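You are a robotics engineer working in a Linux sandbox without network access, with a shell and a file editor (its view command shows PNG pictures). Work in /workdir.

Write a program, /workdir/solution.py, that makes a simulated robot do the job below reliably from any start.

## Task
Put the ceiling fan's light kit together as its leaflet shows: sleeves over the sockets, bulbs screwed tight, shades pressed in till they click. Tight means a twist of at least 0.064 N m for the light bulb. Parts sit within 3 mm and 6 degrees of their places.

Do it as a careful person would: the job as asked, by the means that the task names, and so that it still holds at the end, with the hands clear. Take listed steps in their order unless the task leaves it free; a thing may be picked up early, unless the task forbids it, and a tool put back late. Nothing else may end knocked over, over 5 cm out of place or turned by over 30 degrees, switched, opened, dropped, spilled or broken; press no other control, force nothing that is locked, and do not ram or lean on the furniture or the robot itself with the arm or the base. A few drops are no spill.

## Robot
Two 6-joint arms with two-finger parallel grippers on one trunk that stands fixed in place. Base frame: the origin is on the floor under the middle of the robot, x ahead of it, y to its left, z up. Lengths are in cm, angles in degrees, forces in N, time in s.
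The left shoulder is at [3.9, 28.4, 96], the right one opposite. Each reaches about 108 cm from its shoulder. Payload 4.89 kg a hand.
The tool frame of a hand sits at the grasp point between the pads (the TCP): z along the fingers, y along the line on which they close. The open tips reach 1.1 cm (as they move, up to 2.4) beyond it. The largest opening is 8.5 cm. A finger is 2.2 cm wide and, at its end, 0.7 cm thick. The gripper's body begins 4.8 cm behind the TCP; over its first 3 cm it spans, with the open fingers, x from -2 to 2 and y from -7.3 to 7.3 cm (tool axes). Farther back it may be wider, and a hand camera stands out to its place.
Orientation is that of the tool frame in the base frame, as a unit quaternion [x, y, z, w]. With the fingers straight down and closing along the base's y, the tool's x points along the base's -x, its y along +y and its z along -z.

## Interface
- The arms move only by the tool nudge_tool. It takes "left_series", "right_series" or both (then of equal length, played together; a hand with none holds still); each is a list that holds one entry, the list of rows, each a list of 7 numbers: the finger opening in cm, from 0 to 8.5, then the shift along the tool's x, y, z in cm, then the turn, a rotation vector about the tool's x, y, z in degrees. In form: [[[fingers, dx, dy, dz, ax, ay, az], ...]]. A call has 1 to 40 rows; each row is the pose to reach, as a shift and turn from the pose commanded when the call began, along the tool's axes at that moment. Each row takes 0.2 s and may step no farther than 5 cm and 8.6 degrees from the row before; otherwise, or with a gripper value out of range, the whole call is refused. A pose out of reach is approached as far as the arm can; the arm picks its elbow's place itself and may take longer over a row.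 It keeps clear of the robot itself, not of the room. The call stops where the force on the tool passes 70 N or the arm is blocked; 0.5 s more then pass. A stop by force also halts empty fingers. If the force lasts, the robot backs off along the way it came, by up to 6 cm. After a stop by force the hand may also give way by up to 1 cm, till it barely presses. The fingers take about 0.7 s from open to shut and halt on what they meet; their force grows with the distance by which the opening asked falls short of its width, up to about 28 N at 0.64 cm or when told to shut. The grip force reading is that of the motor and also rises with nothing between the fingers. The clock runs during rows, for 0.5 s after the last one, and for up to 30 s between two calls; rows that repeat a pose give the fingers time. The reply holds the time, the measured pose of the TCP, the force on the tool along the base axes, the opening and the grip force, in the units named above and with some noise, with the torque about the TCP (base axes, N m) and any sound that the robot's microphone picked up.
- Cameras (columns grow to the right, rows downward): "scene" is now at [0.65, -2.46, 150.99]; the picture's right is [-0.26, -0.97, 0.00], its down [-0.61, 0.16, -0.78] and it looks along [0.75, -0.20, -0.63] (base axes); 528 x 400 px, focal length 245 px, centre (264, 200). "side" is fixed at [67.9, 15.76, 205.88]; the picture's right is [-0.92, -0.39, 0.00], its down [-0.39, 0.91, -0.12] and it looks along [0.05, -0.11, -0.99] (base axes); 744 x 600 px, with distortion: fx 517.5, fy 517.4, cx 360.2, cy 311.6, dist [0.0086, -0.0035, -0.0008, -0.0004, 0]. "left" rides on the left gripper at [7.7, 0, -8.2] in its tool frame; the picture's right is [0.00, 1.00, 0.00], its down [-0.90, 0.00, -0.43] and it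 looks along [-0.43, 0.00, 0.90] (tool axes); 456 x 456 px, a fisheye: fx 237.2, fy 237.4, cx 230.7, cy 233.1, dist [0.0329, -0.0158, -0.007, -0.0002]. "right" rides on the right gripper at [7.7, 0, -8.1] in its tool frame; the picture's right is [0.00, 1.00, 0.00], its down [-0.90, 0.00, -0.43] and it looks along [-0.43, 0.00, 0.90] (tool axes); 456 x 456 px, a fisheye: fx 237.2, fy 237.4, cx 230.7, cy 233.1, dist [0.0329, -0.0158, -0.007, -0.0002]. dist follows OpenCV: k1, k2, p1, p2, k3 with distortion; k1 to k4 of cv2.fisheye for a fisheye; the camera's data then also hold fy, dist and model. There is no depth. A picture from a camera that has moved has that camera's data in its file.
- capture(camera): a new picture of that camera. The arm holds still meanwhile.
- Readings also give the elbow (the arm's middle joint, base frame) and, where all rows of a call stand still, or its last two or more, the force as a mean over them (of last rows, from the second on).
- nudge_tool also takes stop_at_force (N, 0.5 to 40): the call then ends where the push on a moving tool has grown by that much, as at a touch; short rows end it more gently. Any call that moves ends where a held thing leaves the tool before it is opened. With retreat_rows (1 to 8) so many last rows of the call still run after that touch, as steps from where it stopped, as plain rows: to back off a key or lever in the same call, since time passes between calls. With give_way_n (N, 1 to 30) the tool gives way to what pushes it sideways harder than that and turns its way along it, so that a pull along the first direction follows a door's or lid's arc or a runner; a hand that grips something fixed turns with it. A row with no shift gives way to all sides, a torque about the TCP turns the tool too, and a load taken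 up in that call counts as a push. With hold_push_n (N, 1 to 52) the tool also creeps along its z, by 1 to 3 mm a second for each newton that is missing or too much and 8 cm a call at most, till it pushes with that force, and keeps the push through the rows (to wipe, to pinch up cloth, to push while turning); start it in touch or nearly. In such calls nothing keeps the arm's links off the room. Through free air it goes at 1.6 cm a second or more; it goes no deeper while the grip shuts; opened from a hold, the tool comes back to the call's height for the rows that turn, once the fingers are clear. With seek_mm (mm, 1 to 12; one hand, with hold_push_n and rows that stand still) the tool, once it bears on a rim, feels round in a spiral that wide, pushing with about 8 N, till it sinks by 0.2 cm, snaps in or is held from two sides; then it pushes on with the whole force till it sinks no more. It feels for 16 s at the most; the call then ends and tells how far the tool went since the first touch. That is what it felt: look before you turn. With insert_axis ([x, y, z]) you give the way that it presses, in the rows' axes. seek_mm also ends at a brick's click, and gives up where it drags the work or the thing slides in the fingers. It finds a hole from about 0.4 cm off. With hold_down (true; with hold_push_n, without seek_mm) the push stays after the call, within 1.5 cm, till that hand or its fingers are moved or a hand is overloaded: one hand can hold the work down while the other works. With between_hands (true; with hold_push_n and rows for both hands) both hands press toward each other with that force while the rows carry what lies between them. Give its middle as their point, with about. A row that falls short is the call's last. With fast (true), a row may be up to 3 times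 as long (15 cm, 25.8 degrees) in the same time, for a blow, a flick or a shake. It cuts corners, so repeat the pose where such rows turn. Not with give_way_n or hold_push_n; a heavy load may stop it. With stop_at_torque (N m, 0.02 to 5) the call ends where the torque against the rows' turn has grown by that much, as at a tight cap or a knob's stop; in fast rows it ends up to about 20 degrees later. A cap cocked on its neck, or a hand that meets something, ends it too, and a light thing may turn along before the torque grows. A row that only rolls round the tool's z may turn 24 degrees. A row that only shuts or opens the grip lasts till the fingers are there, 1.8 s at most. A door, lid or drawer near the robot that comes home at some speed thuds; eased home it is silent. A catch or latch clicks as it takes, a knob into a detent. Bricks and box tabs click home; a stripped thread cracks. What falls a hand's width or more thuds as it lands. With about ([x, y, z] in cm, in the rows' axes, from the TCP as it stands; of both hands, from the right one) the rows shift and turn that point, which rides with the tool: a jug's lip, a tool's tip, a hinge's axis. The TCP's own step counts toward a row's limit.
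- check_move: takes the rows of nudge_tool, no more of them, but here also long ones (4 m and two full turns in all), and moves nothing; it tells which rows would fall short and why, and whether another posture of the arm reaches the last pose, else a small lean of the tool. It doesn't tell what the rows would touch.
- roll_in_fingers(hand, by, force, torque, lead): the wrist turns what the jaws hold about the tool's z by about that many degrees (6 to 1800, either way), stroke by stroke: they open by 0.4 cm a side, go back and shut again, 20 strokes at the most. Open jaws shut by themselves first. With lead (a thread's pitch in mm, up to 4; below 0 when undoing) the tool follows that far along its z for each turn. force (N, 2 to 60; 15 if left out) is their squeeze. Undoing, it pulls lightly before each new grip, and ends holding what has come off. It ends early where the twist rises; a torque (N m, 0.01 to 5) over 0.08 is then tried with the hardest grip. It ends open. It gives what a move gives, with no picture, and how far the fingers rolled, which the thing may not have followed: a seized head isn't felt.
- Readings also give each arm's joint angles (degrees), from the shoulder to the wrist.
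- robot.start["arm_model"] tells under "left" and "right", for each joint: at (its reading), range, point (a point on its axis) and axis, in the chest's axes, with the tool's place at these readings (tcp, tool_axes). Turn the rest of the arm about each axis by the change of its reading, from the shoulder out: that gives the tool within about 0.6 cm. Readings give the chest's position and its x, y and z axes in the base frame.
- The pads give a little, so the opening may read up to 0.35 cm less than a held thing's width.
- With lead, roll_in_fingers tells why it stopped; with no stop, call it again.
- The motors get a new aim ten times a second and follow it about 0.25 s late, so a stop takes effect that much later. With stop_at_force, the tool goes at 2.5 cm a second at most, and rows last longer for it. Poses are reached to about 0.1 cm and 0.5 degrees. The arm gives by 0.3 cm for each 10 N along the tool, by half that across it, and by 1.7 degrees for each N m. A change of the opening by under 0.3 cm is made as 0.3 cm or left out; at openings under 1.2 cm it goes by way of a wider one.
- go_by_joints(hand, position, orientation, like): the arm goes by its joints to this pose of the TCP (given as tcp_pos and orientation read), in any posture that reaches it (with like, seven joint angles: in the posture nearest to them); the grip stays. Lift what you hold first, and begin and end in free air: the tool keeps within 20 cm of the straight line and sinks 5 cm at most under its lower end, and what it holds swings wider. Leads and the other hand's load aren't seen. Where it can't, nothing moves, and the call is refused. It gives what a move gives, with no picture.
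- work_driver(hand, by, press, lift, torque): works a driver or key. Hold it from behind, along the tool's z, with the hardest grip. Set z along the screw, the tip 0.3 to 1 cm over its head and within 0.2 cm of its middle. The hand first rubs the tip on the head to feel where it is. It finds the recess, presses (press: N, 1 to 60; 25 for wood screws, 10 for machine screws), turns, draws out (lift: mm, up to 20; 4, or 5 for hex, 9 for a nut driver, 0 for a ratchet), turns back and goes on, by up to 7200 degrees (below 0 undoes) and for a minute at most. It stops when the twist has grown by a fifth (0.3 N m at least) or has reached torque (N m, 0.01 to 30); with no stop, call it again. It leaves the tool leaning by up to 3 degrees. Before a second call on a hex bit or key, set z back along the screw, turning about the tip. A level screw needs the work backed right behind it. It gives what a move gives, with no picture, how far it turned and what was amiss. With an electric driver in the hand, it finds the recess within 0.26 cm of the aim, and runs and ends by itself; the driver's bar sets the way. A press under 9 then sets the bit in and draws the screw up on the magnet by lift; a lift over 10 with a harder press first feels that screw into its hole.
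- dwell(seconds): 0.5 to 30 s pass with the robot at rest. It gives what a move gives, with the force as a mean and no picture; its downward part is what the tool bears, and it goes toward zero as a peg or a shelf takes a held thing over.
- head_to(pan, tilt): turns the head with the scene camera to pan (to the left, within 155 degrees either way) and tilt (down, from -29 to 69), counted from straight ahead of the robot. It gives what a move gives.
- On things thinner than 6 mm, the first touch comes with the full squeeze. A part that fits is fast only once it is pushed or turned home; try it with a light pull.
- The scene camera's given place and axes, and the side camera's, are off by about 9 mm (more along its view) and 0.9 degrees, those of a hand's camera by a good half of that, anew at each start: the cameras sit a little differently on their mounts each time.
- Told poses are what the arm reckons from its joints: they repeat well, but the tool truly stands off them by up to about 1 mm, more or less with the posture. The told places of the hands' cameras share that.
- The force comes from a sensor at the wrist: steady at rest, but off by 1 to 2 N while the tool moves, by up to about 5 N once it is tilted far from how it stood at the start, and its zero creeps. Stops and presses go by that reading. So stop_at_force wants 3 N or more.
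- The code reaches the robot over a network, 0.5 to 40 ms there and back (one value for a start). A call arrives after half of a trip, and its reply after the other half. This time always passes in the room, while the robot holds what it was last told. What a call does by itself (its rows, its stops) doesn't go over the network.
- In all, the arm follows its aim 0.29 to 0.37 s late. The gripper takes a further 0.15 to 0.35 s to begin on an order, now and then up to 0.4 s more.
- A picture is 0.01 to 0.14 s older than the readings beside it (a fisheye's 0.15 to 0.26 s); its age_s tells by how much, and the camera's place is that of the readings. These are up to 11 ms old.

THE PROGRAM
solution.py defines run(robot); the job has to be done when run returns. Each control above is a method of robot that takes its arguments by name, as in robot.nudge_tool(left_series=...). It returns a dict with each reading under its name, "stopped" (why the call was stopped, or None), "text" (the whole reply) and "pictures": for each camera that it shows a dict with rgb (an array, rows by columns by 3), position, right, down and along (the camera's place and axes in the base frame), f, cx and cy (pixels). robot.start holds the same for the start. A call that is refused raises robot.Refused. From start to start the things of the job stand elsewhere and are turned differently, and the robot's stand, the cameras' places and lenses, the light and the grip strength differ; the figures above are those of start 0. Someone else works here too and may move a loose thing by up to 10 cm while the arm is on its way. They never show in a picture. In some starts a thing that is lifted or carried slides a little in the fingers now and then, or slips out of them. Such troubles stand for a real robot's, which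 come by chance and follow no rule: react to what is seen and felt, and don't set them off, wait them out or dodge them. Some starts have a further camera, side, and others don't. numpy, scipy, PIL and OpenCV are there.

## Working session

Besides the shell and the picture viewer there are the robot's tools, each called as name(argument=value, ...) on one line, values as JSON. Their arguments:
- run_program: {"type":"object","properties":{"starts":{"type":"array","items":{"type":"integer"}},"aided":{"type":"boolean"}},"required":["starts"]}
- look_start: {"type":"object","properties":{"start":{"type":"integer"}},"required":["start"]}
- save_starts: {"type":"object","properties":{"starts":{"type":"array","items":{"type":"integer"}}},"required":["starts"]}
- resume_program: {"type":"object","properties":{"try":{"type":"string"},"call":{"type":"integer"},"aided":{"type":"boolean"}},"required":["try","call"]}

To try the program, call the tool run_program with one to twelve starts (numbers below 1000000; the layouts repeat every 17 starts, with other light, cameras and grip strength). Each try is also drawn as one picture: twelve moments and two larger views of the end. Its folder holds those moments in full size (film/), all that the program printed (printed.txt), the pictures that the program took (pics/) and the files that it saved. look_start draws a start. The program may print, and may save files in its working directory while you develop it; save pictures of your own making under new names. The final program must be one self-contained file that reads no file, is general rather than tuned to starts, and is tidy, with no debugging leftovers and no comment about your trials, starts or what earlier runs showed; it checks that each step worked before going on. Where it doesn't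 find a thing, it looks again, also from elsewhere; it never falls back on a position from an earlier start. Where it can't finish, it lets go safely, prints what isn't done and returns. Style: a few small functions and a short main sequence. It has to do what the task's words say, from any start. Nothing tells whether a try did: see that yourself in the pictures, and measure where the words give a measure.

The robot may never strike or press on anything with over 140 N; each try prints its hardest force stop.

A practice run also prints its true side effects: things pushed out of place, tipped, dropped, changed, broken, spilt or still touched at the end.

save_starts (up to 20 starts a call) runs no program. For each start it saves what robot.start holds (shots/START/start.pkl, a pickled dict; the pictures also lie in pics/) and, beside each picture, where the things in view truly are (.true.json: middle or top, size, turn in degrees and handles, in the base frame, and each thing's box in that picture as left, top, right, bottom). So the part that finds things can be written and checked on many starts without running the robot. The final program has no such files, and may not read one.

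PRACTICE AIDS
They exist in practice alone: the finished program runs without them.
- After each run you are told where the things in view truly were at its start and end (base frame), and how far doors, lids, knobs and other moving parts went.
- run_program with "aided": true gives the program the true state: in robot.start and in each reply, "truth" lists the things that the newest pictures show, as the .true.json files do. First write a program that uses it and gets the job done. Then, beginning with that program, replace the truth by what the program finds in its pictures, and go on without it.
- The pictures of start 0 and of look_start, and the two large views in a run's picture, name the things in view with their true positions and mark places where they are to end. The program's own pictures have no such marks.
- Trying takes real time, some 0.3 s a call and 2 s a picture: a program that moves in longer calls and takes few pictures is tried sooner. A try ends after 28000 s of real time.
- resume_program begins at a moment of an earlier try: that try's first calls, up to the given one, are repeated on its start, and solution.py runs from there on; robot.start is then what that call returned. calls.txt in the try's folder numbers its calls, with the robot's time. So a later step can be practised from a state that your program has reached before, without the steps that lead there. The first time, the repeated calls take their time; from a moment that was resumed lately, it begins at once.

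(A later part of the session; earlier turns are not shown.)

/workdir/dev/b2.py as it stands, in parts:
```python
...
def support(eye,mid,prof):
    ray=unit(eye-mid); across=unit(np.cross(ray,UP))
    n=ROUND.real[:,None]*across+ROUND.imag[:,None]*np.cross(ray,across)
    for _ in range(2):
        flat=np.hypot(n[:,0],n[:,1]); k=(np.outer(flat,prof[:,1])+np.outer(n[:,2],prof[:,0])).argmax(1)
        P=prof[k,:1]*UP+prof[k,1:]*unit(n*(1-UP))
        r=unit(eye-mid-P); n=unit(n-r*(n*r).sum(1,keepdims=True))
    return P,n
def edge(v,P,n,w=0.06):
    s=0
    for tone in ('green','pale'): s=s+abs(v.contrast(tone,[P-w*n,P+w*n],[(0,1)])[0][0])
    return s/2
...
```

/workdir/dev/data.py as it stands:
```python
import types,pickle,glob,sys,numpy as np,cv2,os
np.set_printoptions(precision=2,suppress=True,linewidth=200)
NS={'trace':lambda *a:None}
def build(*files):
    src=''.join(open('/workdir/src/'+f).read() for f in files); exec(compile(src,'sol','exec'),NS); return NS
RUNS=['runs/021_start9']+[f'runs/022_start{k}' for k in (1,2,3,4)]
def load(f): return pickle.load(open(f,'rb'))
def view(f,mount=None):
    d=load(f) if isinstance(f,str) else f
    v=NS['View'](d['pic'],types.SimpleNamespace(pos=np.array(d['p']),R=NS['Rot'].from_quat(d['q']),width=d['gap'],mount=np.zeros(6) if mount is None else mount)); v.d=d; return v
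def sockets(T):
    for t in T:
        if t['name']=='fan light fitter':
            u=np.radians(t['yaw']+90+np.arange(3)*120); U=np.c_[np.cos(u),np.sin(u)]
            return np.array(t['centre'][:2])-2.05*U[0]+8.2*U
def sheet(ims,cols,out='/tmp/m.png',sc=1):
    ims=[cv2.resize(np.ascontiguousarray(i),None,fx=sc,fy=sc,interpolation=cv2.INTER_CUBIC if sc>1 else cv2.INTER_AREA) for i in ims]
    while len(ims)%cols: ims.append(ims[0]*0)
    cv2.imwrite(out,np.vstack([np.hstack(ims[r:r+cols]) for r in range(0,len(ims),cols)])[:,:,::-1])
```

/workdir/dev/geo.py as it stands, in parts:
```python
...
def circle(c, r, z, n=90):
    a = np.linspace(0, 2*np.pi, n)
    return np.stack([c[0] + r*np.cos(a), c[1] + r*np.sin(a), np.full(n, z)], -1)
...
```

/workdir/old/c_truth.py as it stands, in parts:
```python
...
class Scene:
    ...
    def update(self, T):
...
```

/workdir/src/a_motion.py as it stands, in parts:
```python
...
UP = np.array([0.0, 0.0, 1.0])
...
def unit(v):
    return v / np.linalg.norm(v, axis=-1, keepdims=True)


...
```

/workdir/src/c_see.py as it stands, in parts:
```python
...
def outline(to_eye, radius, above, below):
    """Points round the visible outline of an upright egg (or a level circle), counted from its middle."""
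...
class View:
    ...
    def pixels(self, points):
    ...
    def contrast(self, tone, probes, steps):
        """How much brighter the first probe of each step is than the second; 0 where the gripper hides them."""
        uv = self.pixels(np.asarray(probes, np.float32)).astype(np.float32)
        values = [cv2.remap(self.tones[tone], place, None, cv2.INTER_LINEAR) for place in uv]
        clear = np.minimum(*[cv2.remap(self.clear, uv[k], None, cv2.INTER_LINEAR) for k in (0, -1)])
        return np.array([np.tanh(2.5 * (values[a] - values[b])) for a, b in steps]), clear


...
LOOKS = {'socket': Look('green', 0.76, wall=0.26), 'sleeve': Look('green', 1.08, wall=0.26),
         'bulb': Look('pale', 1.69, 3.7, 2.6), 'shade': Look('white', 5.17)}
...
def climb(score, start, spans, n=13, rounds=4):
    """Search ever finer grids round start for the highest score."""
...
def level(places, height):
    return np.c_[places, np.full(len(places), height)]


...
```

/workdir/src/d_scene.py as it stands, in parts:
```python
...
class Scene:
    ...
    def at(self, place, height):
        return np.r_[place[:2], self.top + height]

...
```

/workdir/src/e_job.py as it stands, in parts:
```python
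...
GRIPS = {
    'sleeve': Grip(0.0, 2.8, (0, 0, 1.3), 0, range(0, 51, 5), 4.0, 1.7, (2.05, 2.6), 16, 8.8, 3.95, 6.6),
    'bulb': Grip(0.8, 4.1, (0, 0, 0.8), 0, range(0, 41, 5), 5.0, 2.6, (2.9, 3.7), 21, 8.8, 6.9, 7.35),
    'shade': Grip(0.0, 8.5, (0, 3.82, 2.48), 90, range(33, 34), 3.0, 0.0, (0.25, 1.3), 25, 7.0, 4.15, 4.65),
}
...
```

```bash
cd /workdir && cat > dev/b3.py <<'E'
import sys; sys.path.insert(0,'dev')
from b2 import *
import b2
from scipy.optimize import minimize
b2.ROUND=np.exp(2j*np.pi*np.arange(96)/96)
prof=np.array([(-3.95,0.45),(-1.2,1.5),(-0.7,1.68),(-0.3,1.7),(0,1.68),(0.8,1.56),(1.6,1.38),(2.4,1.15),(3.0,0.85),(3.5,0.55),(3.75,0.3),(3.85,0)])
good=[i for i in items if i[4]<=1]
for it in range(4):
    offs=np.arange(-0.3,0.31,0.02); acc=np.zeros((36,len(offs))); cnt=np.zeros(36); shs=[]
    for f,v,mid,R,t in good:
        P,n=support(v.eye,mid,prof); ray=unit(v.eye-mid); ac=unit(np.cross(ray,UP)); B=np.array([ac,np.cross(ray,ac)])
        sh,s=climb(lambda T:edge(v,mid+P+(T@B)[:,None],n).mean(1),np.zeros(2),(.4,.4),rounds=2); shs.append([*sh,s])
        e=edge(v,mid+sh@B+P+offs[:,None,None]*n,n,0.03); b=((np.degrees(np.arcsin(n[:,2]))+90)//5).astype(int)
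        np.add.at(acc,b,e.T); np.add.at(cnt,b,1)
    print(np.mean(shs,0),np.std(shs,0)); E=[];S=[]
    for b in range(36):
        if cnt[b]>10:
            el=np.radians(b*5-87.5); s0=(np.cos(el)*prof[:,1]+np.sin(el)*prof[:,0]); a=acc[b]/cnt[b]; k=(a*np.exp(-(offs/.25)**2)).argmax()
            if it==3: print(f'{b*5-87.5:6.1f} knot {prof[s0.argmax()]} off {offs[k]:.2f} peak {a[k]:.2f} support {s0.max()+offs[k]:.2f}')
            E.append(el);S.append(s0.max()+offs[k])
    E,S=np.array(E),np.array(S)
    def mis(x):
        p=prof.copy(); p[:,1]+=x[:12]; p[0,0]+=x[12]; p[-3:,0]+=x[13]
        return np.r_[(np.outer(np.cos(E),p[:,1])+np.outer(np.sin(E),p[:,0])).max(1)-S,0.3*x]
    x=least_squares(mis,np.zeros(14),loss='soft_l1',f_scale=0.03).x; prof[:,1]+=x[:12]; prof[0,0]+=x[12]; prof[-3:,0]+=x[13]
print(prof.round(2).tolist())
E
python3 dev/b3.py
```

```text
[ 0.01 -0.02  0.58] [0.09 0.1  0.08]
[ 0.01 -0.02  0.58] [0.09 0.1  0.08]
[ 0.01 -0.02  0.57] [0.09 0.1  0.07]
[ 0.02 -0.01  0.57] [0.09 0.1  0.07]
 -47.5 knot [-3.9   0.46] off 0.00 peak 0.30 support 3.18
 -42.5 knot [-3.9   0.46] off -0.02 peak 0.41 support 2.95
 -37.5 knot [-3.9   0.46] off -0.02 peak 0.45 support 2.72
 -32.5 knot [-3.9   0.46] off 0.00 peak 0.46 support 2.48
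 -27.5 knot [-3.9   0.46] off 0.00 peak 0.47 support 2.21
 -22.5 knot [-3.9   0.46] off 0.00 peak 0.44 support 1.92
 -17.5 knot [-0.7   1.64] off -0.02 peak 0.35 support 1.75
 -12.5 knot [-0.7   1.64] off 0.00 peak 0.42 support 1.75
  -7.5 knot [-0.3  1.7] off 0.00 peak 0.33 support 1.73
  -2.5 knot [-0.3  1.7] off 0.00 peak 0.25 support 1.71
   2.5 knot [0.8  1.67] off 0.00 peak 0.15 support 1.70
   7.5 knot [0.8  1.67] off 0.00 peak 0.13 support 1.76
  12.5 knot [0.8  1.67] off 0.00 peak 0.14 support 1.80
  17.5 knot [0.8  1.67] off 0.02 peak 0.27 support 1.85
  22.5 knot [2.4  1.14] off 0.00 peak 0.46 support 1.97
  27.5 knot [3.   0.83] off 0.00 peak 0.47 support 2.12
  32.5 knot [3.48 0.56] off 0.00 peak 0.46 support 2.35
  37.5 knot [3.48 0.56] off 0.00 peak 0.48 support 2.57
  42.5 knot [3.48 0.56] off 0.00 peak 0.44 support 2.77
  47.5 knot [3.73 0.32] off 0.00 peak 0.47 support 2.97
  52.5 knot [3.73 0.32] off 0.00 peak 0.49 support 3.15
  57.5 knot [3.73 0.32] off 0.00 peak 0.52 support 3.32
  62.5 knot [3.73 0.32] off 0.02 peak 0.45 support 3.48
  67.5 knot [3.73 0.32] off 0.00 peak 0.36 support 3.57
  72.5 knot [3.73 0.32] off 0.02 peak 0.35 support 3.67
  77.5 knot [ 3.83 -0.09] off -0.02 peak 0.43 support 3.70
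[[-3.88, 0.46], [-1.2, 1.47], [-0.7, 1.63], [-0.3, 1.7], [0.0, 1.7], [0.8, 1.67], [1.6, 1.38], [2.4, 1.14], [3.0, 0.83], [3.48, 0.56], [3.73, 0.32], [3.83, -0.12]]
```

```bash
cd /workdir && cat > dev/b4.py <<'E'
import sys,time; sys.path.insert(0,'dev')
from b2 import *
BULB_PROFILE=np.array([(-3.9,0.46),(-0.7,1.63),(0,1.71),(0.8,1.62),(1.6,1.41),(2.4,1.14),(3.0,0.84),(3.48,0.56),(3.73,0.32)])
def lean(view,middle,R,pen=float(sys.argv[1]),guess=np.zeros(2)):
    normals=unit(outline(view.eye-middle,1.7,1.7,1.7))
    knots=BULB_PROFILE[(np.c_[normals[:,2],np.hypot(*normals[:,:2].T)]@BULB_PROFILE.T).argmax(1)]
    rim=knots[:,:1]*UP+knots[:,1:]*unit(normals*(1-UP))
    rim=Rot.from_rotvec(np.r_[guess,0]).apply(rim); normals=Rot.from_rotvec(np.r_[guess,0]).apply(normals)
    def match(poses):
        places=middle+rim+np.cross(level(poses[:,2:],0)[:,None],rim)+R.apply(level(poses[:,:2],0))[:,None]
        probes=[places+k*normals for k in (-0.18,-0.06,0.06,0.18)]
        return sum(abs(view.contrast(tone,probes,[(0,3),(1,2)])[0]).mean((0,2)) for tone in ('green','pale'))/2-pen*(poses[:,2:]**2).sum(1)
    return climb(match,np.zeros(4),(0.6,0.25,0.22,0.22),n=11,rounds=3)
t0=time.time(); out=[]
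for f,v,mid,R,t in items:
    p,s=lean(v,mid,R); ray=unit(v.eye-mid); ac=unit(np.cross(ray,UP)); l=np.degrees(np.r_[p[2:],0]); tl=np.degrees(np.arccos(-R.apply(UP)[2]))
    out.append((t,np.linalg.norm(l),l@ac,l@np.cross(UP,ac),tl,s))
    if t>1 or np.linalg.norm(l)>2.2: print(f[5:20],'true',t,'tilt %.0f'%tl,'lean %.1f (fore %.1f side %.1f)'%out[-1][1:4],'shift',p[:2],'%.2f'%s)
o=np.array(out); g=o[:,0]<=1
for m in (g&(o[:,4]<8),g&(o[:,4]>=8)): print(m.sum(),'mean',o[m,2:4].mean(0),'sd',o[m,2:4].std(0),'min score',o[m,5].min())
print((time.time()-t0)/len(items))
E
python3 dev/b4.py 0.5 & python3 dev/b4.py 2 > /tmp/b.txt; wait; cat /tmp/b.txt
```

```text
025_start17/121 true 2 tilt 0 lean 1.9 (fore 0.6 side -1.8) shift [0.19 0.01] 0.73
025_start17/273 true 1 tilt 5 lean 3.5 (fore -3.1 side -1.6) shift [-0.03  0.06] 0.67
025_start4/249_ true 1 tilt 15 lean 6.4 (fore -6.4 side -0.4) shift [-0.12 -0.03] 0.66
032_start35/296 true 1 tilt 15 lean 8.8 (fore -8.8 side -0.3) shift [-0.26  0.15] 0.61
032_start36/125 true 2 tilt 10 lean 1.9 (fore -0.9 side 1.6) shift [-0.06 -0.04] 0.64
032_start36/222 true 0 tilt 0 lean 9.1 (fore 8.1 side 4.2) shift [ 0.15 -0.3 ] 0.70
032_start36/317 true 1 tilt 0 lean 3.0 (fore -2.8 side 1.0) shift [-0.46 -0.03] 0.67
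032_start37/118 true 0 tilt 15 lean 3.3 (fore -3.3 side 0.2) shift [ 0.04 -0.02] 0.55
032_start39/305 true 0 tilt 5 lean 10.5 (fore -8.5 side -6.1) shift [-0.02 -0.17] 0.63
032_start40/187 true 0 tilt 0 lean 3.1 (fore -2.9 side -1.0) shift [-0.02 -0.18] 0.63
032_start40/277 true 2 tilt 5 lean 4.2 (fore -4.1 side -0.4) shift [ 0.03 -0.13] 0.71
032_start41/466 true 0 tilt 10 lean 9.3 (fore -7.1 side 6.1) shift [0.06 0.3 ] 0.62
032_start42/114 true 1 tilt 0 lean 2.3 (fore 1.0 side 2.0) shift [-0.2   0.04] 0.75
032_start42/301 true 1 tilt 15 lean 9.4 (fore -9.3 side 1.3) shift [-0.2   0.04] 0.68
032_start43/276 true 0 tilt 0 lean 2.9 (fore -2.9 side -0.2) shift [-0.2   0.12] 0.69
032_start44/234 true 1 tilt 1 lean 3.6 (fore -3.1 side -1.7) shift [0.07 0.02] 0.71
032_start44/372 true 0 tilt 10 lean 6.0 (fore -6.0 side 0.1) shift [ 0.01 -0.01] 0.63
032_start45/169 true 1 tilt 20 lean 9.6 (fore -9.6 side 0.9) shift [-0.15  0.01] 0.73
032_start45/400 true 7 tilt 0 lean 6.0 (fore 2.0 side 5.7) shift [-0.21 -0.03] 0.64
032_start45/407 true 9 tilt 0 lean 9.6 (fore 4.7 side 8.4) shift [-0.24 -0.09] 0.66
032_start46/101 true 4 tilt 0 lean 3.9 (fore 0.3 side -3.9) shift [-0.2   0.12] 0.75
032_start46/286 true 0 tilt 10 lean 5.5 (fore -5.5 side -0.3) shift [-0.16  0.12] 0.62
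032_start47/094 true 0 tilt 20 lean 11.9 (fore -11.9 side -0.8) shift [-0.15  0.11] 0.63
032_start47/362 true 0 tilt 5 lean 3.8 (fore -3.8 side 0.2) shift [-0.27  0.11] 0.65
20 mean [-0.92 -0.39] sd [3.09 1.89] min score 0.6269441248563972
20 mean [-3.37  0.28] sd [4.16 1.47] min score 0.5523486169674455
0.6209905354872994
025_start17/121 true 2 tilt 0 lean 1.6 (fore 0.5 side -1.5) shift [0.19 0.01] 0.73
025_start17/273 true 1 tilt 5 lean 2.5 (fore -2.1 side -1.3) shift [-0.1   0.08] 0.66
032_start36/125 true 2 tilt 10 lean 1.9 (fore -0.9 side 1.7) shift [-0.06 -0.03] 0.64
032_start36/317 true 1 tilt 0 lean 3.0 (fore -2.8 side 1.0) shift [-0.46 -0.03] 0.67
032_start37/118 true 0 tilt 15 lean 2.8 (fore -2.8 side 0.0) shift [ 0.01 -0.02] 0.55
032_start39/305 true 0 tilt 5 lean 5.5 (fore -5.4 side -0.5) shift [-0.18  0.08] 0.59
032_start40/187 true 0 tilt 0 lean 3.1 (fore -2.9 side -1.0) shift [-0.02 -0.18] 0.63
032_start40/277 true 2 tilt 5 lean 3.7 (fore -3.6 side -0.3) shift [ 0.   -0.15] 0.71
032_start41/466 true 0 tilt 10 lean 6.7 (fore -6.6 side -1.0) shift [ 0.03 -0.1 ] 0.60
032_start42/114 true 1 tilt 0 lean 2.3 (fore 1.0 side 2.0) shift [-0.2   0.04] 0.75
032_start42/301 true 1 tilt 15 lean 8.3 (fore -8.2 side 1.7) shift [-0.24  0.03] 0.65
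032_start44/234 true 1 tilt 1 lean 3.2 (fore -2.8 side -1.6) shift [0.07 0.02] 0.71
032_start45/400 true 7 tilt 0 lean 5.6 (fore 2.1 side 5.2) shift [-0.22 -0.02] 0.62
032_start45/407 true 9 tilt 0 lean 8.9 (fore 4.3 side 7.7) shift [-0.24 -0.05] 0.62
032_start46/101 true 4 tilt 0 lean 3.9 (fore 0.3 side -3.9) shift [-0.2   0.12] 0.75
032_start47/362 true 0 tilt 5 lean 3.6 (fore -3.5 side -0.8) shift [-0.27  0.13] 0.65
20 mean [-0.89 -0.36] sd [1.86 0.88] min score 0.5897249547548531
20 mean [-0.94  0.09] sd [2.38 0.72] min score 0.5477778154532063
0.6443309783935547
```

```bash
cd /workdir && cat > dev/b5.py <<'E'
import sys,time; sys.path.insert(0,'dev')
from b2 import *
GL=[(-0.7,1.63),(0,1.71),(0.8,1.62),(1.6,1.41),(2.4,1.14),(3.0,0.84),(3.48,0.56),(3.73,0.32)]
def rimof(view,middle,PROF):
    normals=unit(outline(view.eye-middle,1.7,1.7,1.7))
    knots=PROF[(np.c_[normals[:,2],np.hypot(*normals[:,:2].T)]@PROF.T).argmax(1)]
    return knots[:,:1]*UP+knots[:,1:]*unit(normals*(1-UP)),normals
def lean(view,middle,R,PROF,pen,free=True,mode='sum'):
    rim,normals=rimof(view,middle,PROF)
    def match(poses):
        places=middle+rim+R.apply(level(poses[:,:2],0))[:,None]+(np.cross(level(poses[:,2:],0)[:,None],rim) if free else 0)
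        probes=[places+k*normals for k in (-0.18,-0.06,0.06,0.18)]
        c=np.array([view.contrast(tone,probes,[(0,3),(1,2)])[0] for tone in ('green','pale')])
        e=abs(c).mean(0) if mode=='sum' else np.maximum(abs(c[0]),c[1]) if mode=='max' else abs(c).max(0)
        return e.mean((0,2))-pen*(poses[:,2:]**2).sum(1)
    return climb(match,np.zeros(4),(0.6,0.25,0.22,0.22),n=11,rounds=3) if free else climb(match,np.zeros(2),(0.6,0.25),rounds=2)
good=[i for i in items if i[4]<=1]
if sys.argv[1]=='fit':
    for h in np.arange(-3.3,-2.2,0.1):
        print('%.1f'%h,np.array([np.mean([lean(v,mid,R,np.array([(h,r),(-1.4,1.36)]+GL),0,False)[1] for f,v,mid,R,t in good]) for r in (0.55,0.62,0.7,0.78,0.86)])*100)
else:
    PROF=np.array([(float(sys.argv[2]),float(sys.argv[3])),(-1.4,1.36)]+GL); out=[]
    for f,v,mid,R,t in items:
        p,s=lean(v,mid,R,PROF,float(sys.argv[4]),mode=sys.argv[1]); ray=unit(v.eye-mid); ac=unit(np.cross(ray,UP)); l=np.degrees(np.r_[p[2:],0]); tl=np.degrees(np.arccos(-R.apply(UP)[2]))
        out.append((t,np.linalg.norm(l),l@ac,l@np.cross(UP,ac),tl,s))
        if t>2 or np.linalg.norm(l)>3.5: print(f[5:20],'true',t,'tilt %.0f'%tl,'lean %.1f (fore %.1f side %.1f)'%out[-1][1:4],'shift',p[:2],'%.2f'%s)
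    o=np.array(out); g=o[:,0]<=1
    for m in (g&(o[:,4]<8),g&(o[:,4]>=8)): print(sys.argv[1:],m.sum(),'mean',o[m,2:4].mean(0),'sd',o[m,2:4].std(0),'min score',o[m,5].min())
E
python3 dev/b5.py fit
```

```text
-3.3 [64.1  63.24 62.71 60.95 58.38]
-3.2 [65.13 63.87 62.57 60.87 58.68]
-3.1 [65.28 64.88 63.2  61.12 58.79]
-3.0 [64.52 65.15 64.27 62.24 59.47]
-2.9 [63.07 64.39 64.66 63.53 60.85]
-2.8 [60.98 62.95 64.26 64.12 62.58]
-2.7 [59.15 60.82 62.9  64.02 63.53]
-2.6 [57.37 58.79 60.89 62.88 63.68]
-2.5 [56.25 57.11 58.71 60.96 62.78]
-2.4 [55.92 55.99 56.93 58.83 61.14]
-2.3 [55.74 55.79 55.74 56.82 58.99]
```

```bash
cd /workdir && (for a in "sum -3.05 0.6 1" "max -3.05 0.6 1"; do python3 dev/b5.py $a; done > /tmp/a.txt & for a in "sum -2.9 0.68 1" "absmax -3.05 0.6 1"; do python3 dev/b5.py $a; done > /tmp/b.txt; wait); cat /tmp/a.txt /tmp/b.txt | cut -c1-120
```

```text
025_start17/121 true 2 tilt 0 lean 3.6 (fore 3.4 side -1.2) shift [0.36 0.03] 0.68
032_start35/205 true 0 tilt 5 lean 4.7 (fore 4.6 side -0.7) shift [0.12 0.28] 0.65
032_start36/125 true 2 tilt 10 lean 4.5 (fore 4.1 side 1.8) shift [ 0.16 -0.06] 0.63
032_start37/118 true 0 tilt 15 lean 4.2 (fore -4.2 side 0.1) shift [ 0.02 -0.02] 0.53
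032_start37/302 true 0 tilt 10 lean 4.9 (fore 4.9 side -0.2) shift [ 0.16 -0.07] 0.68
032_start39/118 true 0 tilt 10 lean 5.1 (fore 5.1 side 0.4) shift [0.08 0.1 ] 0.56
032_start39/305 true 0 tilt 5 lean 8.1 (fore -4.8 side -6.5) shift [ 0.14 -0.16] 0.63
032_start43/365 true 1 tilt 5 lean 4.4 (fore 4.2 side 1.4) shift [0.21 0.06] 0.73
032_start44/095 true 1 tilt 10 lean 6.2 (fore 6.2 side -0.4) shift [ 0.26 -0.07] 0.67
032_start44/336 true 1 tilt 10 lean 6.9 (fore 6.9 side -0.4) shift [ 0.24 -0.07] 0.65
032_start45/400 true 7 tilt 0 lean 6.2 (fore 2.3 side 5.7) shift [-0.19 -0.04] 0.61
032_start45/407 true 9 tilt 0 lean 9.8 (fore 5.0 side 8.5) shift [-0.22 -0.09] 0.62
032_start45/443 true 0 tilt 15 lean 5.5 (fore 5.5 side -0.1) shift [ 0.12 -0.04] 0.78
032_start46/101 true 4 tilt 0 lean 4.2 (fore 0.5 side -4.2) shift [-0.2   0.12] 0.71
['sum', '-3.05', '0.6', '1'] 20 mean [ 0.65 -0.5 ] sd [1.83 1.65] min score 0.6252985159227671
['sum', '-3.05', '0.6', '1'] 20 mean [0.5  0.13] sd [3.23 0.71] min score 0.5280479763002632
032_start37/118 true 0 tilt 15 lean 3.7 (fore -3.6 side -0.4) shift [ 0.03 -0.03] 0.64
032_start39/305 true 0 tilt 5 lean 8.3 (fore -4.7 side -6.8) shift [ 0.1 -0.1] 0.73
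032_start45/400 true 7 tilt 0 lean 6.5 (fore 3.0 side 5.8) shift [-0.21 -0.06] 0.74
032_start45/407 true 9 tilt 0 lean 10.0 (fore 5.3 side 8.5) shift [-0.21 -0.1 ] 0.73
032_start45/443 true 0 tilt 15 lean 4.6 (fore 4.6 side -0.3) shift [ 0.19 -0.06] 0.86
032_start46/101 true 4 tilt 0 lean 4.1 (fore 0.9 side -4.0) shift [-0.2   0.13] 0.80
032_start47/094 true 0 tilt 20 lean 4.4 (fore -4.3 side -1.1) shift [0.06 0.08] 0.67
['max', '-3.05', '0.6', '1'] 20 mean [ 0.57 -0.62] sd [1.39 1.66] min score 0.7312298811062269
['max', '-3.05', '0.6', '1'] 20 mean [-0.64 -0.03] sd [1.8 0.8] min score 0.63606600049156
025_start17/121 true 2 tilt 0 lean 4.0 (fore 3.7 side -1.4) shift [0.36 0.03] 0.68
032_start35/205 true 0 tilt 5 lean 4.7 (fore 4.6 side -0.7) shift [0.16 0.24] 0.64
032_start36/125 true 2 tilt 10 lean 4.8 (fore 4.4 side 1.9) shift [ 0.18 -0.07] 0.62
032_start37/118 true 0 tilt 15 lean 3.6 (fore -3.6 side 0.0) shift [ 0.02 -0.02] 0.52
032_start37/302 true 0 tilt 10 lean 4.8 (fore 4.8 side -0.1) shift [ 0.17 -0.06] 0.67
032_start39/118 true 0 tilt 10 lean 5.7 (fore 5.7 side 0.6) shift [0.08 0.09] 0.55
032_start39/305 true 0 tilt 5 lean 8.1 (fore -4.8 side -6.5) shift [ 0.14 -0.16] 0.63
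032_start41/568 true 1 tilt 25 lean 6.4 (fore 4.9 side 4.1) shift [ 0.69 -0.24] 0.56
032_start43/365 true 1 tilt 5 lean 4.7 (fore 4.6 side 1.1) shift [0.22 0.06] 0.73
032_start44/095 true 1 tilt 10 lean 6.6 (fore 6.6 side -0.7) shift [ 0.27 -0.05] 0.65
032_start44/336 true 1 tilt 10 lean 7.6 (fore 7.5 side -0.6) shift [ 0.26 -0.07] 0.64
032_start45/400 true 7 tilt 0 lean 6.2 (fore 2.3 side 5.7) shift [-0.19 -0.04] 0.61
032_start45/407 true 9 tilt 0 lean 9.8 (fore 5.0 side 8.5) shift [-0.22 -0.09] 0.62
032_start45/443 true 0 tilt 15 lean 5.7 (fore 5.6 side 0.3) shift [ 0.14 -0.05] 0.77
032_start46/101 true 4 tilt 0 lean 3.8 (fore 0.6 side -3.8) shift [-0.19  0.12] 0.70
['sum', '-2.9', '0.68', '1'] 20 mean [ 0.77 -0.52] sd [1.87 1.64] min score 0.6227099192638554
['sum', '-2.9', '0.68', '1'] 20 mean [1.24 0.34] sd [3.24 1.12] min score 0.5171648493443008
032_start36/125 true 2 tilt 10 lean 4.5 (fore 4.1 side 1.8) shift [ 0.16 -0.06] 0.72
032_start39/305 true 0 tilt 5 lean 8.7 (fore -5.0 side -7.2) shift [ 0.12 -0.11] 0.74
032_start43/365 true 1 tilt 5 lean 4.0 (fore 3.9 side 1.0) shift [0.22 0.06] 0.85
032_start45/400 true 7 tilt 0 lean 6.5 (fore 2.9 side 5.9) shift [-0.21 -0.06] 0.74
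032_start45/407 true 9 tilt 0 lean 10.0 (fore 5.3 side 8.5) shift [-0.21 -0.1 ] 0.73
032_start45/443 true 0 tilt 15 lean 4.0 (fore 4.0 side -0.4) shift [ 0.16 -0.05] 0.86
032_start46/101 true 4 tilt 0 lean 3.9 (fore 0.5 side -3.8) shift [-0.18  0.13] 0.80
['absmax', '-3.05', '0.6', '1'] 20 mean [ 0.68 -0.5 ] sd [1.59 1.76] min score 0.7370440800587993
['absmax', '-3.05', '0.6', '1'] 20 mean [-0.43  0.  ] sd [1.44 0.69] min score 0.6506952389980978
```

```bash
cd /workdir && cat > dev/b6.py <<'E'
import sys,time; sys.path.insert(0,'dev')
from b2 import *
GL=[(-1.4,1.36),(-0.7,1.63),(0,1.71),(0.8,1.62),(1.6,1.41),(2.4,1.14),(3.0,0.84),(3.48,0.56),(3.73,0.32)]
PROF=np.array([(-3.05,0.6)]+GL); BASE=float(sys.argv[2])
def lean(view,middle,R,pen):
    normals=unit(outline(view.eye-middle,1.7,1.7,1.7))
    knots=PROF[(np.c_[normals[:,2],np.hypot(*normals[:,:2].T)]@PROF.T).argmax(1)]
    if BASE:
        neck=knots[:,0]<-3; knots=np.vstack([knots,np.tile((-3.9,0.46),(neck.sum(),1))]); normals=np.vstack([normals,normals[neck]])
    rim=knots[:,:1]*UP+knots[:,1:]*unit(normals*(1-UP))
    P=lambda poses:middle+rim+R.apply(level(poses[:,:2],0))[:,None]+np.cross(level(poses[:,2:],0)[:,None],rim)
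    def match(poses):
        places=P(poses); probes=[places+k*normals for k in (-0.18,-0.06,0.06,0.18)]
        c=np.array([view.contrast(tone,probes,[(0,3),(1,2)])[0] for tone in ('green','pale')])
        return abs(c).max(0).mean((0,2))-pen*(poses[:,2:]**2).sum(1)-float(sys.argv[3])*poses[:,1]**2
    p,s=climb(match,np.zeros(4),(0.6,0.25,0.22,0.22),n=int(sys.argv[4]),rounds=3); return p,s,P(p[None])[0]
out=[]; ims=[]
for f,v,mid,R,t in items:
    p,s,P=lean(v,mid,R,float(sys.argv[1])); ray=unit(v.eye-mid); ac=unit(np.cross(ray,UP)); l=np.degrees(np.r_[p[2:],0]); tl=np.degrees(np.arccos(-R.apply(UP)[2]))
    out.append((t,np.linalg.norm(l),l@ac,l@np.cross(UP,ac),tl,s))
    if t>2 or np.linalg.norm(l)>3: print(f[5:20],'true',t,'tilt %.0f'%tl,'lean %.1f (fore %.1f side %.1f)'%out[-1][1:4],'shift',p[:2],'%.2f'%s)
    if any(k in f for k in ('39/305','36/125','43/365','45/443','45/400')):
        k=4; x0,y0=170,205; im=cv2.resize((255*(v.d['pic']['rgb']/255)**0.6).astype(np.uint8)[y0:y0+190,x0:x0+125],None,fx=k,fy=k,interpolation=cv2.INTER_CUBIC)
        for q in v.pixels(P): cv2.circle(im,tuple(((q-[x0,y0]+.5)*k).astype(int)),2,(0,255,0),-1)
        ims.append(im)
o=np.array(out); g=o[:,0]<=1
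for m in (g&(o[:,4]<8),g&(o[:,4]>=8)): print(sys.argv[1:],m.sum(),'mean',o[m,2:4].mean(0),'sd',o[m,2:4].std(0),'min score',o[m,5].min())
sheet(ims,5,sc=0.5)
E
(for a in "1 1 0 11" "1.5 1 0.5 13"; do python3 dev/b6.py $a; done > /tmp/a.txt & for a in "1.5 0 0.5 13" "1.5 0 0 11"; do python3 dev/b6.py $a; done > /tmp/b.txt; wait); cat /tmp/a.txt /tmp/b.txt | cut -c1-120
```

```text
032_start45/400 true 7 tilt 0 lean 6.2 (fore 1.9 side 5.9) shift [-0.21 -0.07] 0.76
032_start45/407 true 9 tilt 0 lean 9.6 (fore 4.7 side 8.4) shift [-0.24 -0.09] 0.75
032_start46/101 true 4 tilt 0 lean 3.9 (fore 0.3 side -3.9) shift [-0.2   0.13] 0.83
['1', '1', '0', '11'] 20 mean [ 0.41 -0.13] sd [0.68 0.77] min score 0.7525881965813755
['1', '1', '0', '11'] 20 mean [-0.64  0.19] sd [0.88 0.68] min score 0.6966507798470741
032_start45/400 true 7 tilt 0 lean 6.1 (fore 2.1 side 5.8) shift [-0.21 -0.06] 0.75
032_start45/407 true 9 tilt 0 lean 9.4 (fore 4.5 side 8.3) shift [-0.24 -0.09] 0.74
032_start46/101 true 4 tilt 0 lean 3.6 (fore 0.5 side -3.6) shift [-0.2   0.09] 0.82
['1.5', '1', '0.5', '13'] 20 mean [ 0.38 -0.15] sd [0.75 0.88] min score 0.7524448061197349
['1.5', '1', '0.5', '13'] 20 mean [-0.63  0.16] sd [0.93 0.63] min score 0.6924533477880493
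032_start37/118 true 0 tilt 15 lean 3.0 (fore -3.0 side -0.1) shift [ 0.   -0.02] 0.65
032_start43/365 true 1 tilt 5 lean 3.8 (fore 3.6 side 1.1) shift [0.22 0.06] 0.85
032_start45/400 true 7 tilt 0 lean 6.3 (fore 2.9 side 5.6) shift [-0.21 -0.05] 0.73
032_start45/407 true 9 tilt 0 lean 9.8 (fore 5.1 side 8.4) shift [-0.23 -0.09] 0.71
032_start45/443 true 0 tilt 15 lean 3.7 (fore 3.7 side -0.3) shift [ 0.18 -0.05] 0.86
032_start46/101 true 4 tilt 0 lean 3.4 (fore 1.0 side -3.2) shift [-0.19  0.08] 0.79
['1.5', '0', '0.5', '13'] 20 mean [ 0.8  -0.15] sd [1.   0.86] min score 0.7280280186247963
['1.5', '0', '0.5', '13'] 20 mean [-0.36  0.1 ] sd [1.37 0.68] min score 0.6458310776986975
032_start37/118 true 0 tilt 15 lean 3.1 (fore -3.1 side -0.1) shift [ 0.   -0.02] 0.65
032_start43/365 true 1 tilt 5 lean 4.0 (fore 3.9 side 1.0) shift [0.22 0.06] 0.85
032_start45/400 true 7 tilt 0 lean 6.1 (fore 2.3 side 5.6) shift [-0.2  -0.06] 0.73
032_start45/407 true 9 tilt 0 lean 9.8 (fore 5.0 side 8.5) shift [-0.22 -0.09] 0.72
032_start45/443 true 0 tilt 15 lean 3.9 (fore 3.9 side -0.1) shift [ 0.16 -0.05] 0.86
032_start46/101 true 4 tilt 0 lean 3.9 (fore 0.5 side -3.8) shift [-0.18  0.13] 0.80
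['1.5', '0', '0', '11'] 20 mean [ 0.86 -0.2 ] sd [1.04 0.89] min score 0.7277472938919067
['1.5', '0', '0', '11'] 20 mean [-0.42  0.02] sd [1.38 0.65] min score 0.6506772555270235
```

View /tmp/m.png

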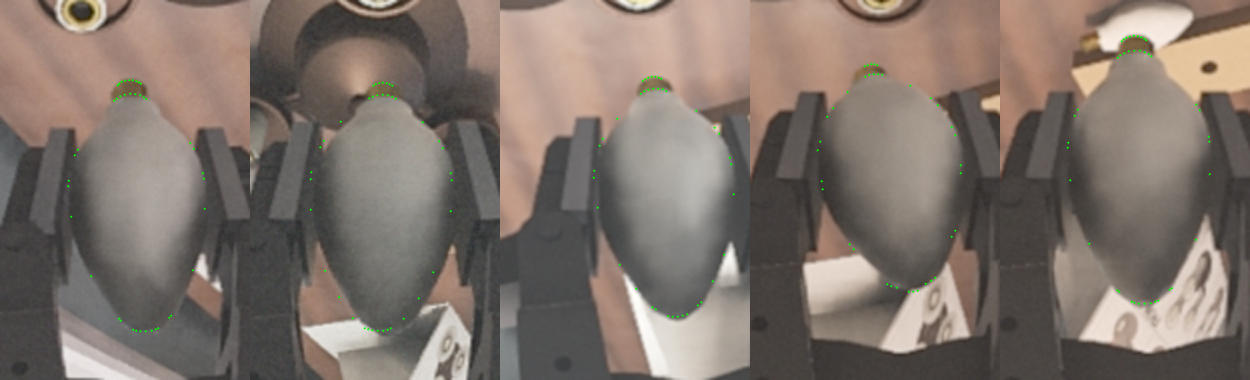

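```bash
cd /workdir && cat > dev/s1.py <<'E'
import sys,time; sys.path.insert(0,'dev')
from data import *
globals().update(build('a_motion.py','b_plan.py','c_see.py','d_scene.py','e_job.py'))
PEN=float(sys.argv[1]); rng=np.random.default_rng(1)
def shade_slide(view,rim,pinch,R):
    def placed(poses):
        leans=R.apply(level(poses[:,2:],0))
        return R.apply(np.insert(poses[:,:2],1,0,1))+np.cross(leans,rim-pinch),leans
    def match(poses):
        shifts,leans=placed(poses)
        return LOOKS['shade'].match(view,rim+shifts,leans)[0]-PEN*(poses**2)@[0.03,0.02,1,1]
    pose,score=climb(match,np.array([0,0.3,0,0]),(0.8,0.9,0.17,0.2),n=13,rounds=3)
    s,l=placed(pose[None]); return s[0],l[0],score,pose
out=[];t0=time.time()
for f in sorted(glob.glob('runs/032_*/*put_on_put_on.pkl')+glob.glob('runs/025_*/*put_on_put_on.pkl')):
    d=load(f)
    if d['gap']>1.5: continue
    v=view(d,d['mount']); R=Rot.from_quat(d['q']); rim=d['p']+R.apply(GRIPS['shade'].offset)+0.12*UP; pinch=d['p']+R.apply([0,0,1.2]); foot=rim-8.62*UP
    T=[t for t in d['truth'] if t['name'].endswith('shade') and np.linalg.norm(t['centre']-rim+4.2*UP)<2.5][0]
    s,l,sc,pose=shade_slide(v,rim,pinch,R); e=s+np.cross(l,-8.62*UP); fx=unit(R.apply([0,1,0])*(1-UP)); B=np.array([fx,np.cross(UP,fx),UP])
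    # pretend the hand is elsewhere, so that the shade sits off-nominal
    Q=Rot.from_rotvec(R.apply([*rng.uniform(-.12,.12,2),0])); sh=R.apply([rng.uniform(-.5,.5),0,-rng.uniform(0,.9)])
    rim2=pinch+sh+Q.apply(rim-pinch); picv=v
    class V:  # world turned so that the pretended nominal is upright
        eye=Q.inv().apply(v.eye)
        def contrast(s,tone,probes,steps): P=np.array(probes); return v.contrast(tone,P@Q.as_matrix().T,steps)
    s2,l2,sc2,_=shade_slide(V(),Q.inv().apply(rim2),Q.inv().apply(pinch+sh),R)
    f2=Q.apply(Q.inv().apply(rim2)+s2+Rot.from_rotvec(l2).apply(-8.62*UP)); f0=rim2+Q.apply(-8.62*UP)
    out.append([*(B@e),*np.degrees(B@l)[:2],sc,*(B@(f2-foot)),sc2,np.linalg.norm((f0-foot)[:2]),T['tilt'],*(B@(T['centre']-(rim-4.22*UP)))])
o=np.array(out); print(len(o),'foot(3) lean(2) score | foot(3) score before | true tilt, shift'); print('mean',o.mean(0)); print('sd  ',o.std(0)); print('min ',o.min(0)); print('max ',o.max(0)); print((time.time()-t0)/len(o)/2)
E
python3 dev/s1.py 1 > /tmp/a.txt & python3 dev/s1.py 3 > /tmp/b.txt; wait; cat /tmp/a.txt /tmp/b.txt
```

```text
45 foot(3) lean(2) score | foot(3) score before | true tilt, shift
mean [-0.05 -0.01  0.02  0.22  0.24  0.44 -0.14 -0.08  0.07  0.43  0.8   0.8  -0.01  0.03 -0.01]
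sd   [0.18 0.11 0.16 0.76 0.62 0.06 0.21 0.17 0.17 0.06 0.34 0.45 0.04 0.08 0.08]
min  [-0.45 -0.25 -0.29 -1.63 -1.82  0.31 -0.61 -0.51 -0.25  0.29  0.01  0.   -0.1  -0.16 -0.18]
max  [0.49 0.21 0.38 1.26 1.28 0.53 0.44 0.3  0.47 0.53 1.51 2.   0.07 0.2  0.11]
0.9424581686655681
45 foot(3) lean(2) score | foot(3) score before | true tilt, shift
mean [-0.05 -0.02  0.01  0.21  0.24  0.44 -0.18 -0.09  0.1   0.4   0.8   0.8  -0.01  0.03 -0.01]
sd   [0.13 0.11 0.12 0.69 0.52 0.06 0.21 0.21 0.17 0.06 0.34 0.45 0.04 0.08 0.08]
min  [-0.27 -0.25 -0.2  -1.33 -1.28  0.31 -0.6  -0.51 -0.24  0.25  0.01  0.   -0.1  -0.16 -0.18]
max  [0.35 0.24 0.32 1.14 1.28 0.53 0.35 0.5  0.47 0.52 1.51 2.   0.07 0.2  0.11]
0.9611338191562229
```

```bash
cd /workdir && grep -E "^[0-9]+ t|^>>" runs/032_start41/log.txt | awk '/^>> screw/{c++} c==1' | grep -v "creep" | cut -c1-150 | sed -n 1,62p; grep -c creep runs/032_start41/log.txt; grep -E "creep" runs/032_start41/log.txt | sed -n '1,6p;28,31p' | cut -c1-150
```

```text
>> screw 20 72.50 107.50
105 t216 r install/screw_bulb/go [93.27 -11.46 100.43] zyz [ 73 160   0] F [-0.3  0.5 -0.5] tw 0.02 w 4.97 
106 t218 r install/screw_bulb/go [93.26 -11.47 97.50] zyz [ 72 160   0] F [-0.7  1.2  0. ] tw 0.01 w 4.97 
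107 t221 r screw_bulb/grip/shift [93.23 -11.45 97.54] zyz [ 72 160   0] F [-0.5  1.7  2.3] tw 0.01 w 3.44 
108 t223 r screw_bulb/stroke/shift [93.08 -11.12 97.48] zyz [  1 160   0] F [-0.1 -0.5  1.3] tw 0.01 w 3.44  the torque grew by the amount asked; the 
139 t257 r screw_bulb/grip/shift [93.09 -11.03 97.45] zyz [-16 160   0] F [0.2 0.7 0.8] tw -0.00 w 5.0 
140 t261 r install/screw_bulb/shift [93.24 -11.39 97.47] zyz [ 72 160  -1] F [-1.   1.1 -0.8] tw 0.03 w 5.0 
141 t263 r screw_bulb/grip/shift [93.32 -11.43 97.53] zyz [ 71 160  -1] F [2.7 1.5 0.7] tw -0.03 w 3.44 
142 t266 r screw_bulb/stroke/shift [93.05 -11.07 97.49] zyz [  3 160  -1] F [0.2 0.5 2.3] tw 0.01 w 3.44  the torque grew by the amount asked; the com
173 t300 r screw_bulb/grip/shift [93.08 -10.96 97.46] zyz [-15 160  -1] F [ 0.2 -0.3  0.8] tw -0.01 w 4.97 
174 t303 r install/screw_bulb/shift [93.27 -11.31 97.49] zyz [ 71 160  -1] F [-0.5  0.5 -1.1] tw 0.02 w 4.97 
175 t305 r screw_bulb/grip/shift [93.30 -11.32 97.54] zyz [ 71 160  -1] F [4.1 1.2 0.8] tw 0.03 w 3.44 
176 t308 r screw_bulb/stroke/shift [93.05 -10.84 97.48] zyz [-17 160  -1] F [1.6 0.8 1.4] tw 0.01 w 3.44  the torque grew by the amount asked; the com
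207 t342 r screw_bulb/grip/shift [93.08 -10.77 97.47] zyz [-34 160  -2] F [ 0.7 -0.4  0.8] tw 0.02 w 5.0 
208 t346 r install/screw_bulb/shift [93.15 -11.17 97.50] zyz [ 70 160  -2] F [-0.7  0.7 -1. ] tw 0.02 w 5.0 
209 t348 r screw_bulb/grip/shift [93.22 -11.21 97.56] zyz [ 71 160  -2] F [-2.2  0.3  1.4] tw -0.02 w 3.44 
210 t352 r screw_bulb/stroke/shift [93.06 -10.69 97.49] zyz [-36 160  -2] F [1.2 0.6 1.9] tw 0.01 w 3.44  the torque grew by the amount asked; the com
241 t387 r screw_bulb/grip/shift [92.42 -10.89 97.46] zyz [-51 160   0] F [ 0.9 -0.4  1.6] tw 0.04 w 5.0 
242 t391 r install/screw_bulb/shift [92.76 -11.32 97.36] zyz [ 72 160   1] F [-1.2  0.7 -0.2] tw 0.01 w 5.0 
243 t393 r screw_bulb/grip/shift [92.73 -11.31 97.38] zyz [ 72 160   1] F [-1.3  1.  -0.7] tw 0.00 w 3.4 
244 t397 r screw_bulb/stroke/shift [92.64 -10.97 97.32] zyz [-35 159   0] F [-1.7 -3.2  1. ] tw 0.00 w 3.4 
245 t399 r screw_bulb/grip/shift [92.64 -10.91 97.32] zyz [-34 160   0] F [ 1.2 -0.2  2. ] tw -0.00 w 5.04 
246 t402 r install/screw_bulb/shift [92.75 -11.35 97.27] zyz [ 73 159   0] F [-0.4  2.  -0.4] tw 0.04 w 5.04 
247 t404 r screw_bulb/grip/shift [92.72 -11.32 97.30] zyz [ 74 159   1] F [-4.7  1.5 -0.2] tw 0.04 w 3.44 
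248 t408 r screw_bulb/stroke/shift [92.64 -10.92 97.21] zyz [-35 159   1] F [ 0.1 -0.6  1. ] tw -0.03 w 3.44  the torque grew by the amount asked; the
279 t442 r screw_bulb/grip/shift [92.40 -10.90 97.20] zyz [-52 159   1] F [ 1.  -0.1  0.5] tw -0.01 w 4.97 
280 t446 r install/screw_bulb/shift [92.71 -11.40 97.23] zyz [ 73 159   1] F [-1.2  1.1 -0.5] tw 0.03 w 4.97 
281 t448 r screw_bulb/grip/shift [92.69 -11.38 97.28] zyz [ 74 159   2] F [-5.   1.7  0.2] tw 0.02 w 3.44 
282 t452 r screw_bulb/stroke/shift [92.62 -11.08 97.20] zyz [ -9 159   1] F [ 0.6 -0.5  1.2] tw 0.02 w 3.44  the torque grew by the amount asked; the 
313 t486 r screw_bulb/grip/shift [92.65 -11.00 97.19] zyz [-27 159   1] F [ 0.1 -0.4  0.6] tw -0.01 w 4.97 
314 t490 r install/screw_bulb/shift [92.78 -11.43 97.21] zyz [ 73 159   1] F [-0.8  1.1 -0.3] tw 0.01 w 4.97 
315 t492 r screw_bulb/grip/shift [92.76 -11.42 97.23] zyz [ 73 159   1] F [-0.9  1.3 -0.3] tw 0.01 w 3.44 
316 t502 r screw_bulb/stroke/shift [92.58 -11.13 97.19] zyz [ -2 159   1] F [ 0.9 -0.5  0.3] tw 0.02 w 3.44 
317 t503 r screw_bulb/grip/shift [92.58 -11.12 97.19] zyz [ -2 159   1] F [ 1.1 -0.2  0.1] tw 0.03 w 4.97 
318 t506 r install/screw_bulb/shift [92.73 -11.42 97.16] zyz [ 74 159   1] F [-0.2  1.7 -1.3] tw 0.02 w 4.97 
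319 t508 r screw_bulb/grip/shift [92.81 -11.42 97.17] zyz [ 73 159   1] F [ 0.   0.5 -0.6] tw 0.03 w 3.44 
320 t516 r screw_bulb/stroke/shift [92.61 -11.21 97.14] zyz [ 15 159   1] F [ 0.6 -0.8  0. ] tw 0.04 w 3.44  the torque grew by the amount asked; the 
351 t550 r screw_bulb/grip/shift [92.61 -11.11 97.11] zyz [ -3 159   1] F [ 0.  -0.5  0. ] tw 0.01 w 4.97 
352 t552 r install/screw_bulb/shift [92.80 -11.40 97.15] zyz [ 73 159   1] F [-1.5  1.4 -0.6] tw 0.02 w 4.97 
353 t555 r screw_bulb/grip/shift [92.82 -11.41 97.18] zyz [ 73 159   1] F [-1.1  1.9 -0.5] tw 0.03 w 3.44 
354 t559 r screw_bulb/stroke/shift [92.72 -11.36 97.15] zyz [ 54 159   1] F [ 0.2  1.7 -0.6] tw 0.05 w 3.44  the torque grew by the amount asked; the 
385 t593 r screw_bulb/grip/shift [92.66 -11.30 97.15] zyz [ 36 159   1] F [-0.8  1.   0. ] tw 0.01 w 4.97 
386 t595 r install/screw_bulb/shift [92.84 -11.43 97.10] zyz [ 73 159   1] F [-1.2  1.3 -0.8] tw 0.03 w 4.97 
387 t596 r screw_bulb/grip/shift [92.83 -11.43 97.12] zyz [ 73 159   1] F [-1.5  1.3 -0.9] tw 0.03 w 3.44 
388 t600 r screw_bulb/stroke/shift [92.69 -11.37 97.09] zyz [ 49 159   1] F [-0.5  0.5 -0.1] tw 0.07 w 3.44  the torque grew by the amount asked; the 
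419 t634 r screw_bulb/grip/shift [92.62 -11.31 97.09] zyz [ 31 159   1] F [0.  0.9 0.3] tw 0.03 w 4.97 
420 t637 r install/screw_bulb/shift [92.74 -11.44 97.11] zyz [ 74 159   2] F [-0.8  0.8 -1.5] tw 0.01 w 4.97 
421 t639 r screw_bulb/grip/shift [92.78 -11.46 97.13] zyz [ 74 159   2] F [-0.5  1.  -0.7] tw 0.01 w 3.44 
422 t641 r screw_bulb/stroke/shift [92.70 -11.39 97.10] zyz [ 57 159   1] F [-1.1  0.  -0.5] tw 0.12 w 3.44  the torque grew by the amount asked; the 
448 t670 r screw_bulb/grip/shift [92.60 -11.35 97.09] zyz [ 42 159   1] F [-0.6  1.2 -0.7] tw 0.04 w 5.0 
449 t672 r install/screw_bulb/shift [92.69 -11.45 97.09] zyz [ 72 158   1] F [ 0.1  0.6 -1.2] tw 0.04 w 5.0 
450 t674 r screw_bulb/grip/shift [92.73 -11.45 97.14] zyz [ 73 159   1] F [ 0.4  0.6 -0.7] tw 0.02 w 3.44 
>> TIGHT 1073.79 0.18
452 t676 r let_go/grip/shift [92.72 -11.45 97.14] zyz [ 72 159   1] F [-0.3  0.6 -0.9] tw 0.02 w 4.97 
453 t678 r screw_bulb/let_go/go [92.30 -12.83 100.81] zyz [ 72 159   1] F [-0.7  1.3 -1.4] tw 0.01 w 4.97 
454 t680 r look_down_at/hover/go [90.77 -13.34 106.78] zyz [ 72 159   1] F [-0.1  0.7 -1.2] tw 0.01 w 4.97 
455 t681 r look_down_at/hover/go [90.58 -12.13 106.77] zyz [ 72 159   1] F [ 0.   0.9 -0.5] tw -0.00 w 4.97 
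>> fitter [-0.51 0.08 -0.37] 2.10 3.00
>> on socket 2 [-0.07 -0.04] 0.78
>> chosen bulb 1 1.30 10 [83.65 6.91]
457 t685 r take/hover/go [80.68 5.05 106.82] zyz [ 32 170   1] F [-0.1  0.1  0.1] tw 0.02 w 4.97 
>> refind bulb [83.65 6.91] [0.02 -0.09] 0.74
364
109 t224 r screw_bulb/creep/shift [93.08 -11.12 97.48] zyz [  1 160   0] F [ 0.1 -0.2  0.9] tw 0.00 w 3.44 
110 t226 r screw_bulb/creep/shift [93.08 -11.11 97.48] zyz [  0 160   0] F [ 0.1 -0.1  1.1] tw 0.00 w 3.44 
111 t227 r screw_bulb/creep/shift [93.08 -11.11 97.48] zyz [  0 160   0] F [0.2 0.2 1. ] tw -0.02 w 3.44 
112 t228 r screw_bulb/creep/shift [93.08 -11.10 97.48] zyz [ -1 160  -1] F [ 0.3 -0.2  1.5] tw -0.02 w 3.44 
113 t229 r screw_bulb/creep/shift [93.08 -11.10 97.48] zyz [ -2 160  -1] F [ 0.  -0.2  0.5] tw -0.01 w 3.44 
114 t230 r screw_bulb/creep/shift [93.08 -11.09 97.48] zyz [ -3 160  -1] F [-0.5 -0.1  0.1] tw -0.00 w 3.44 
136 t254 r screw_bulb/creep/shift [93.09 -11.00 97.45] zyz [-15 160   0] F [0.8 0.5 0.8] tw -0.02 w 3.44 
137 t255 r screw_bulb/creep/shift [93.09 -11.00 97.45] zyz [-16 160   0] F [0.5 0.3 0.7] tw -0.02 w 3.44 
138 t256 r screw_bulb/creep/shift [93.09 -11.00 97.45] zyz [-16 160   0] F [1.3 2.6 0.3] tw -0.03 w 3.44 
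143 t267 r screw_bulb/creep/shift [93.05 -11.06 97.49] zyz [  3 160  -1] F [0.7 0.5 1.7] tw -0.00 w 3.44 
```

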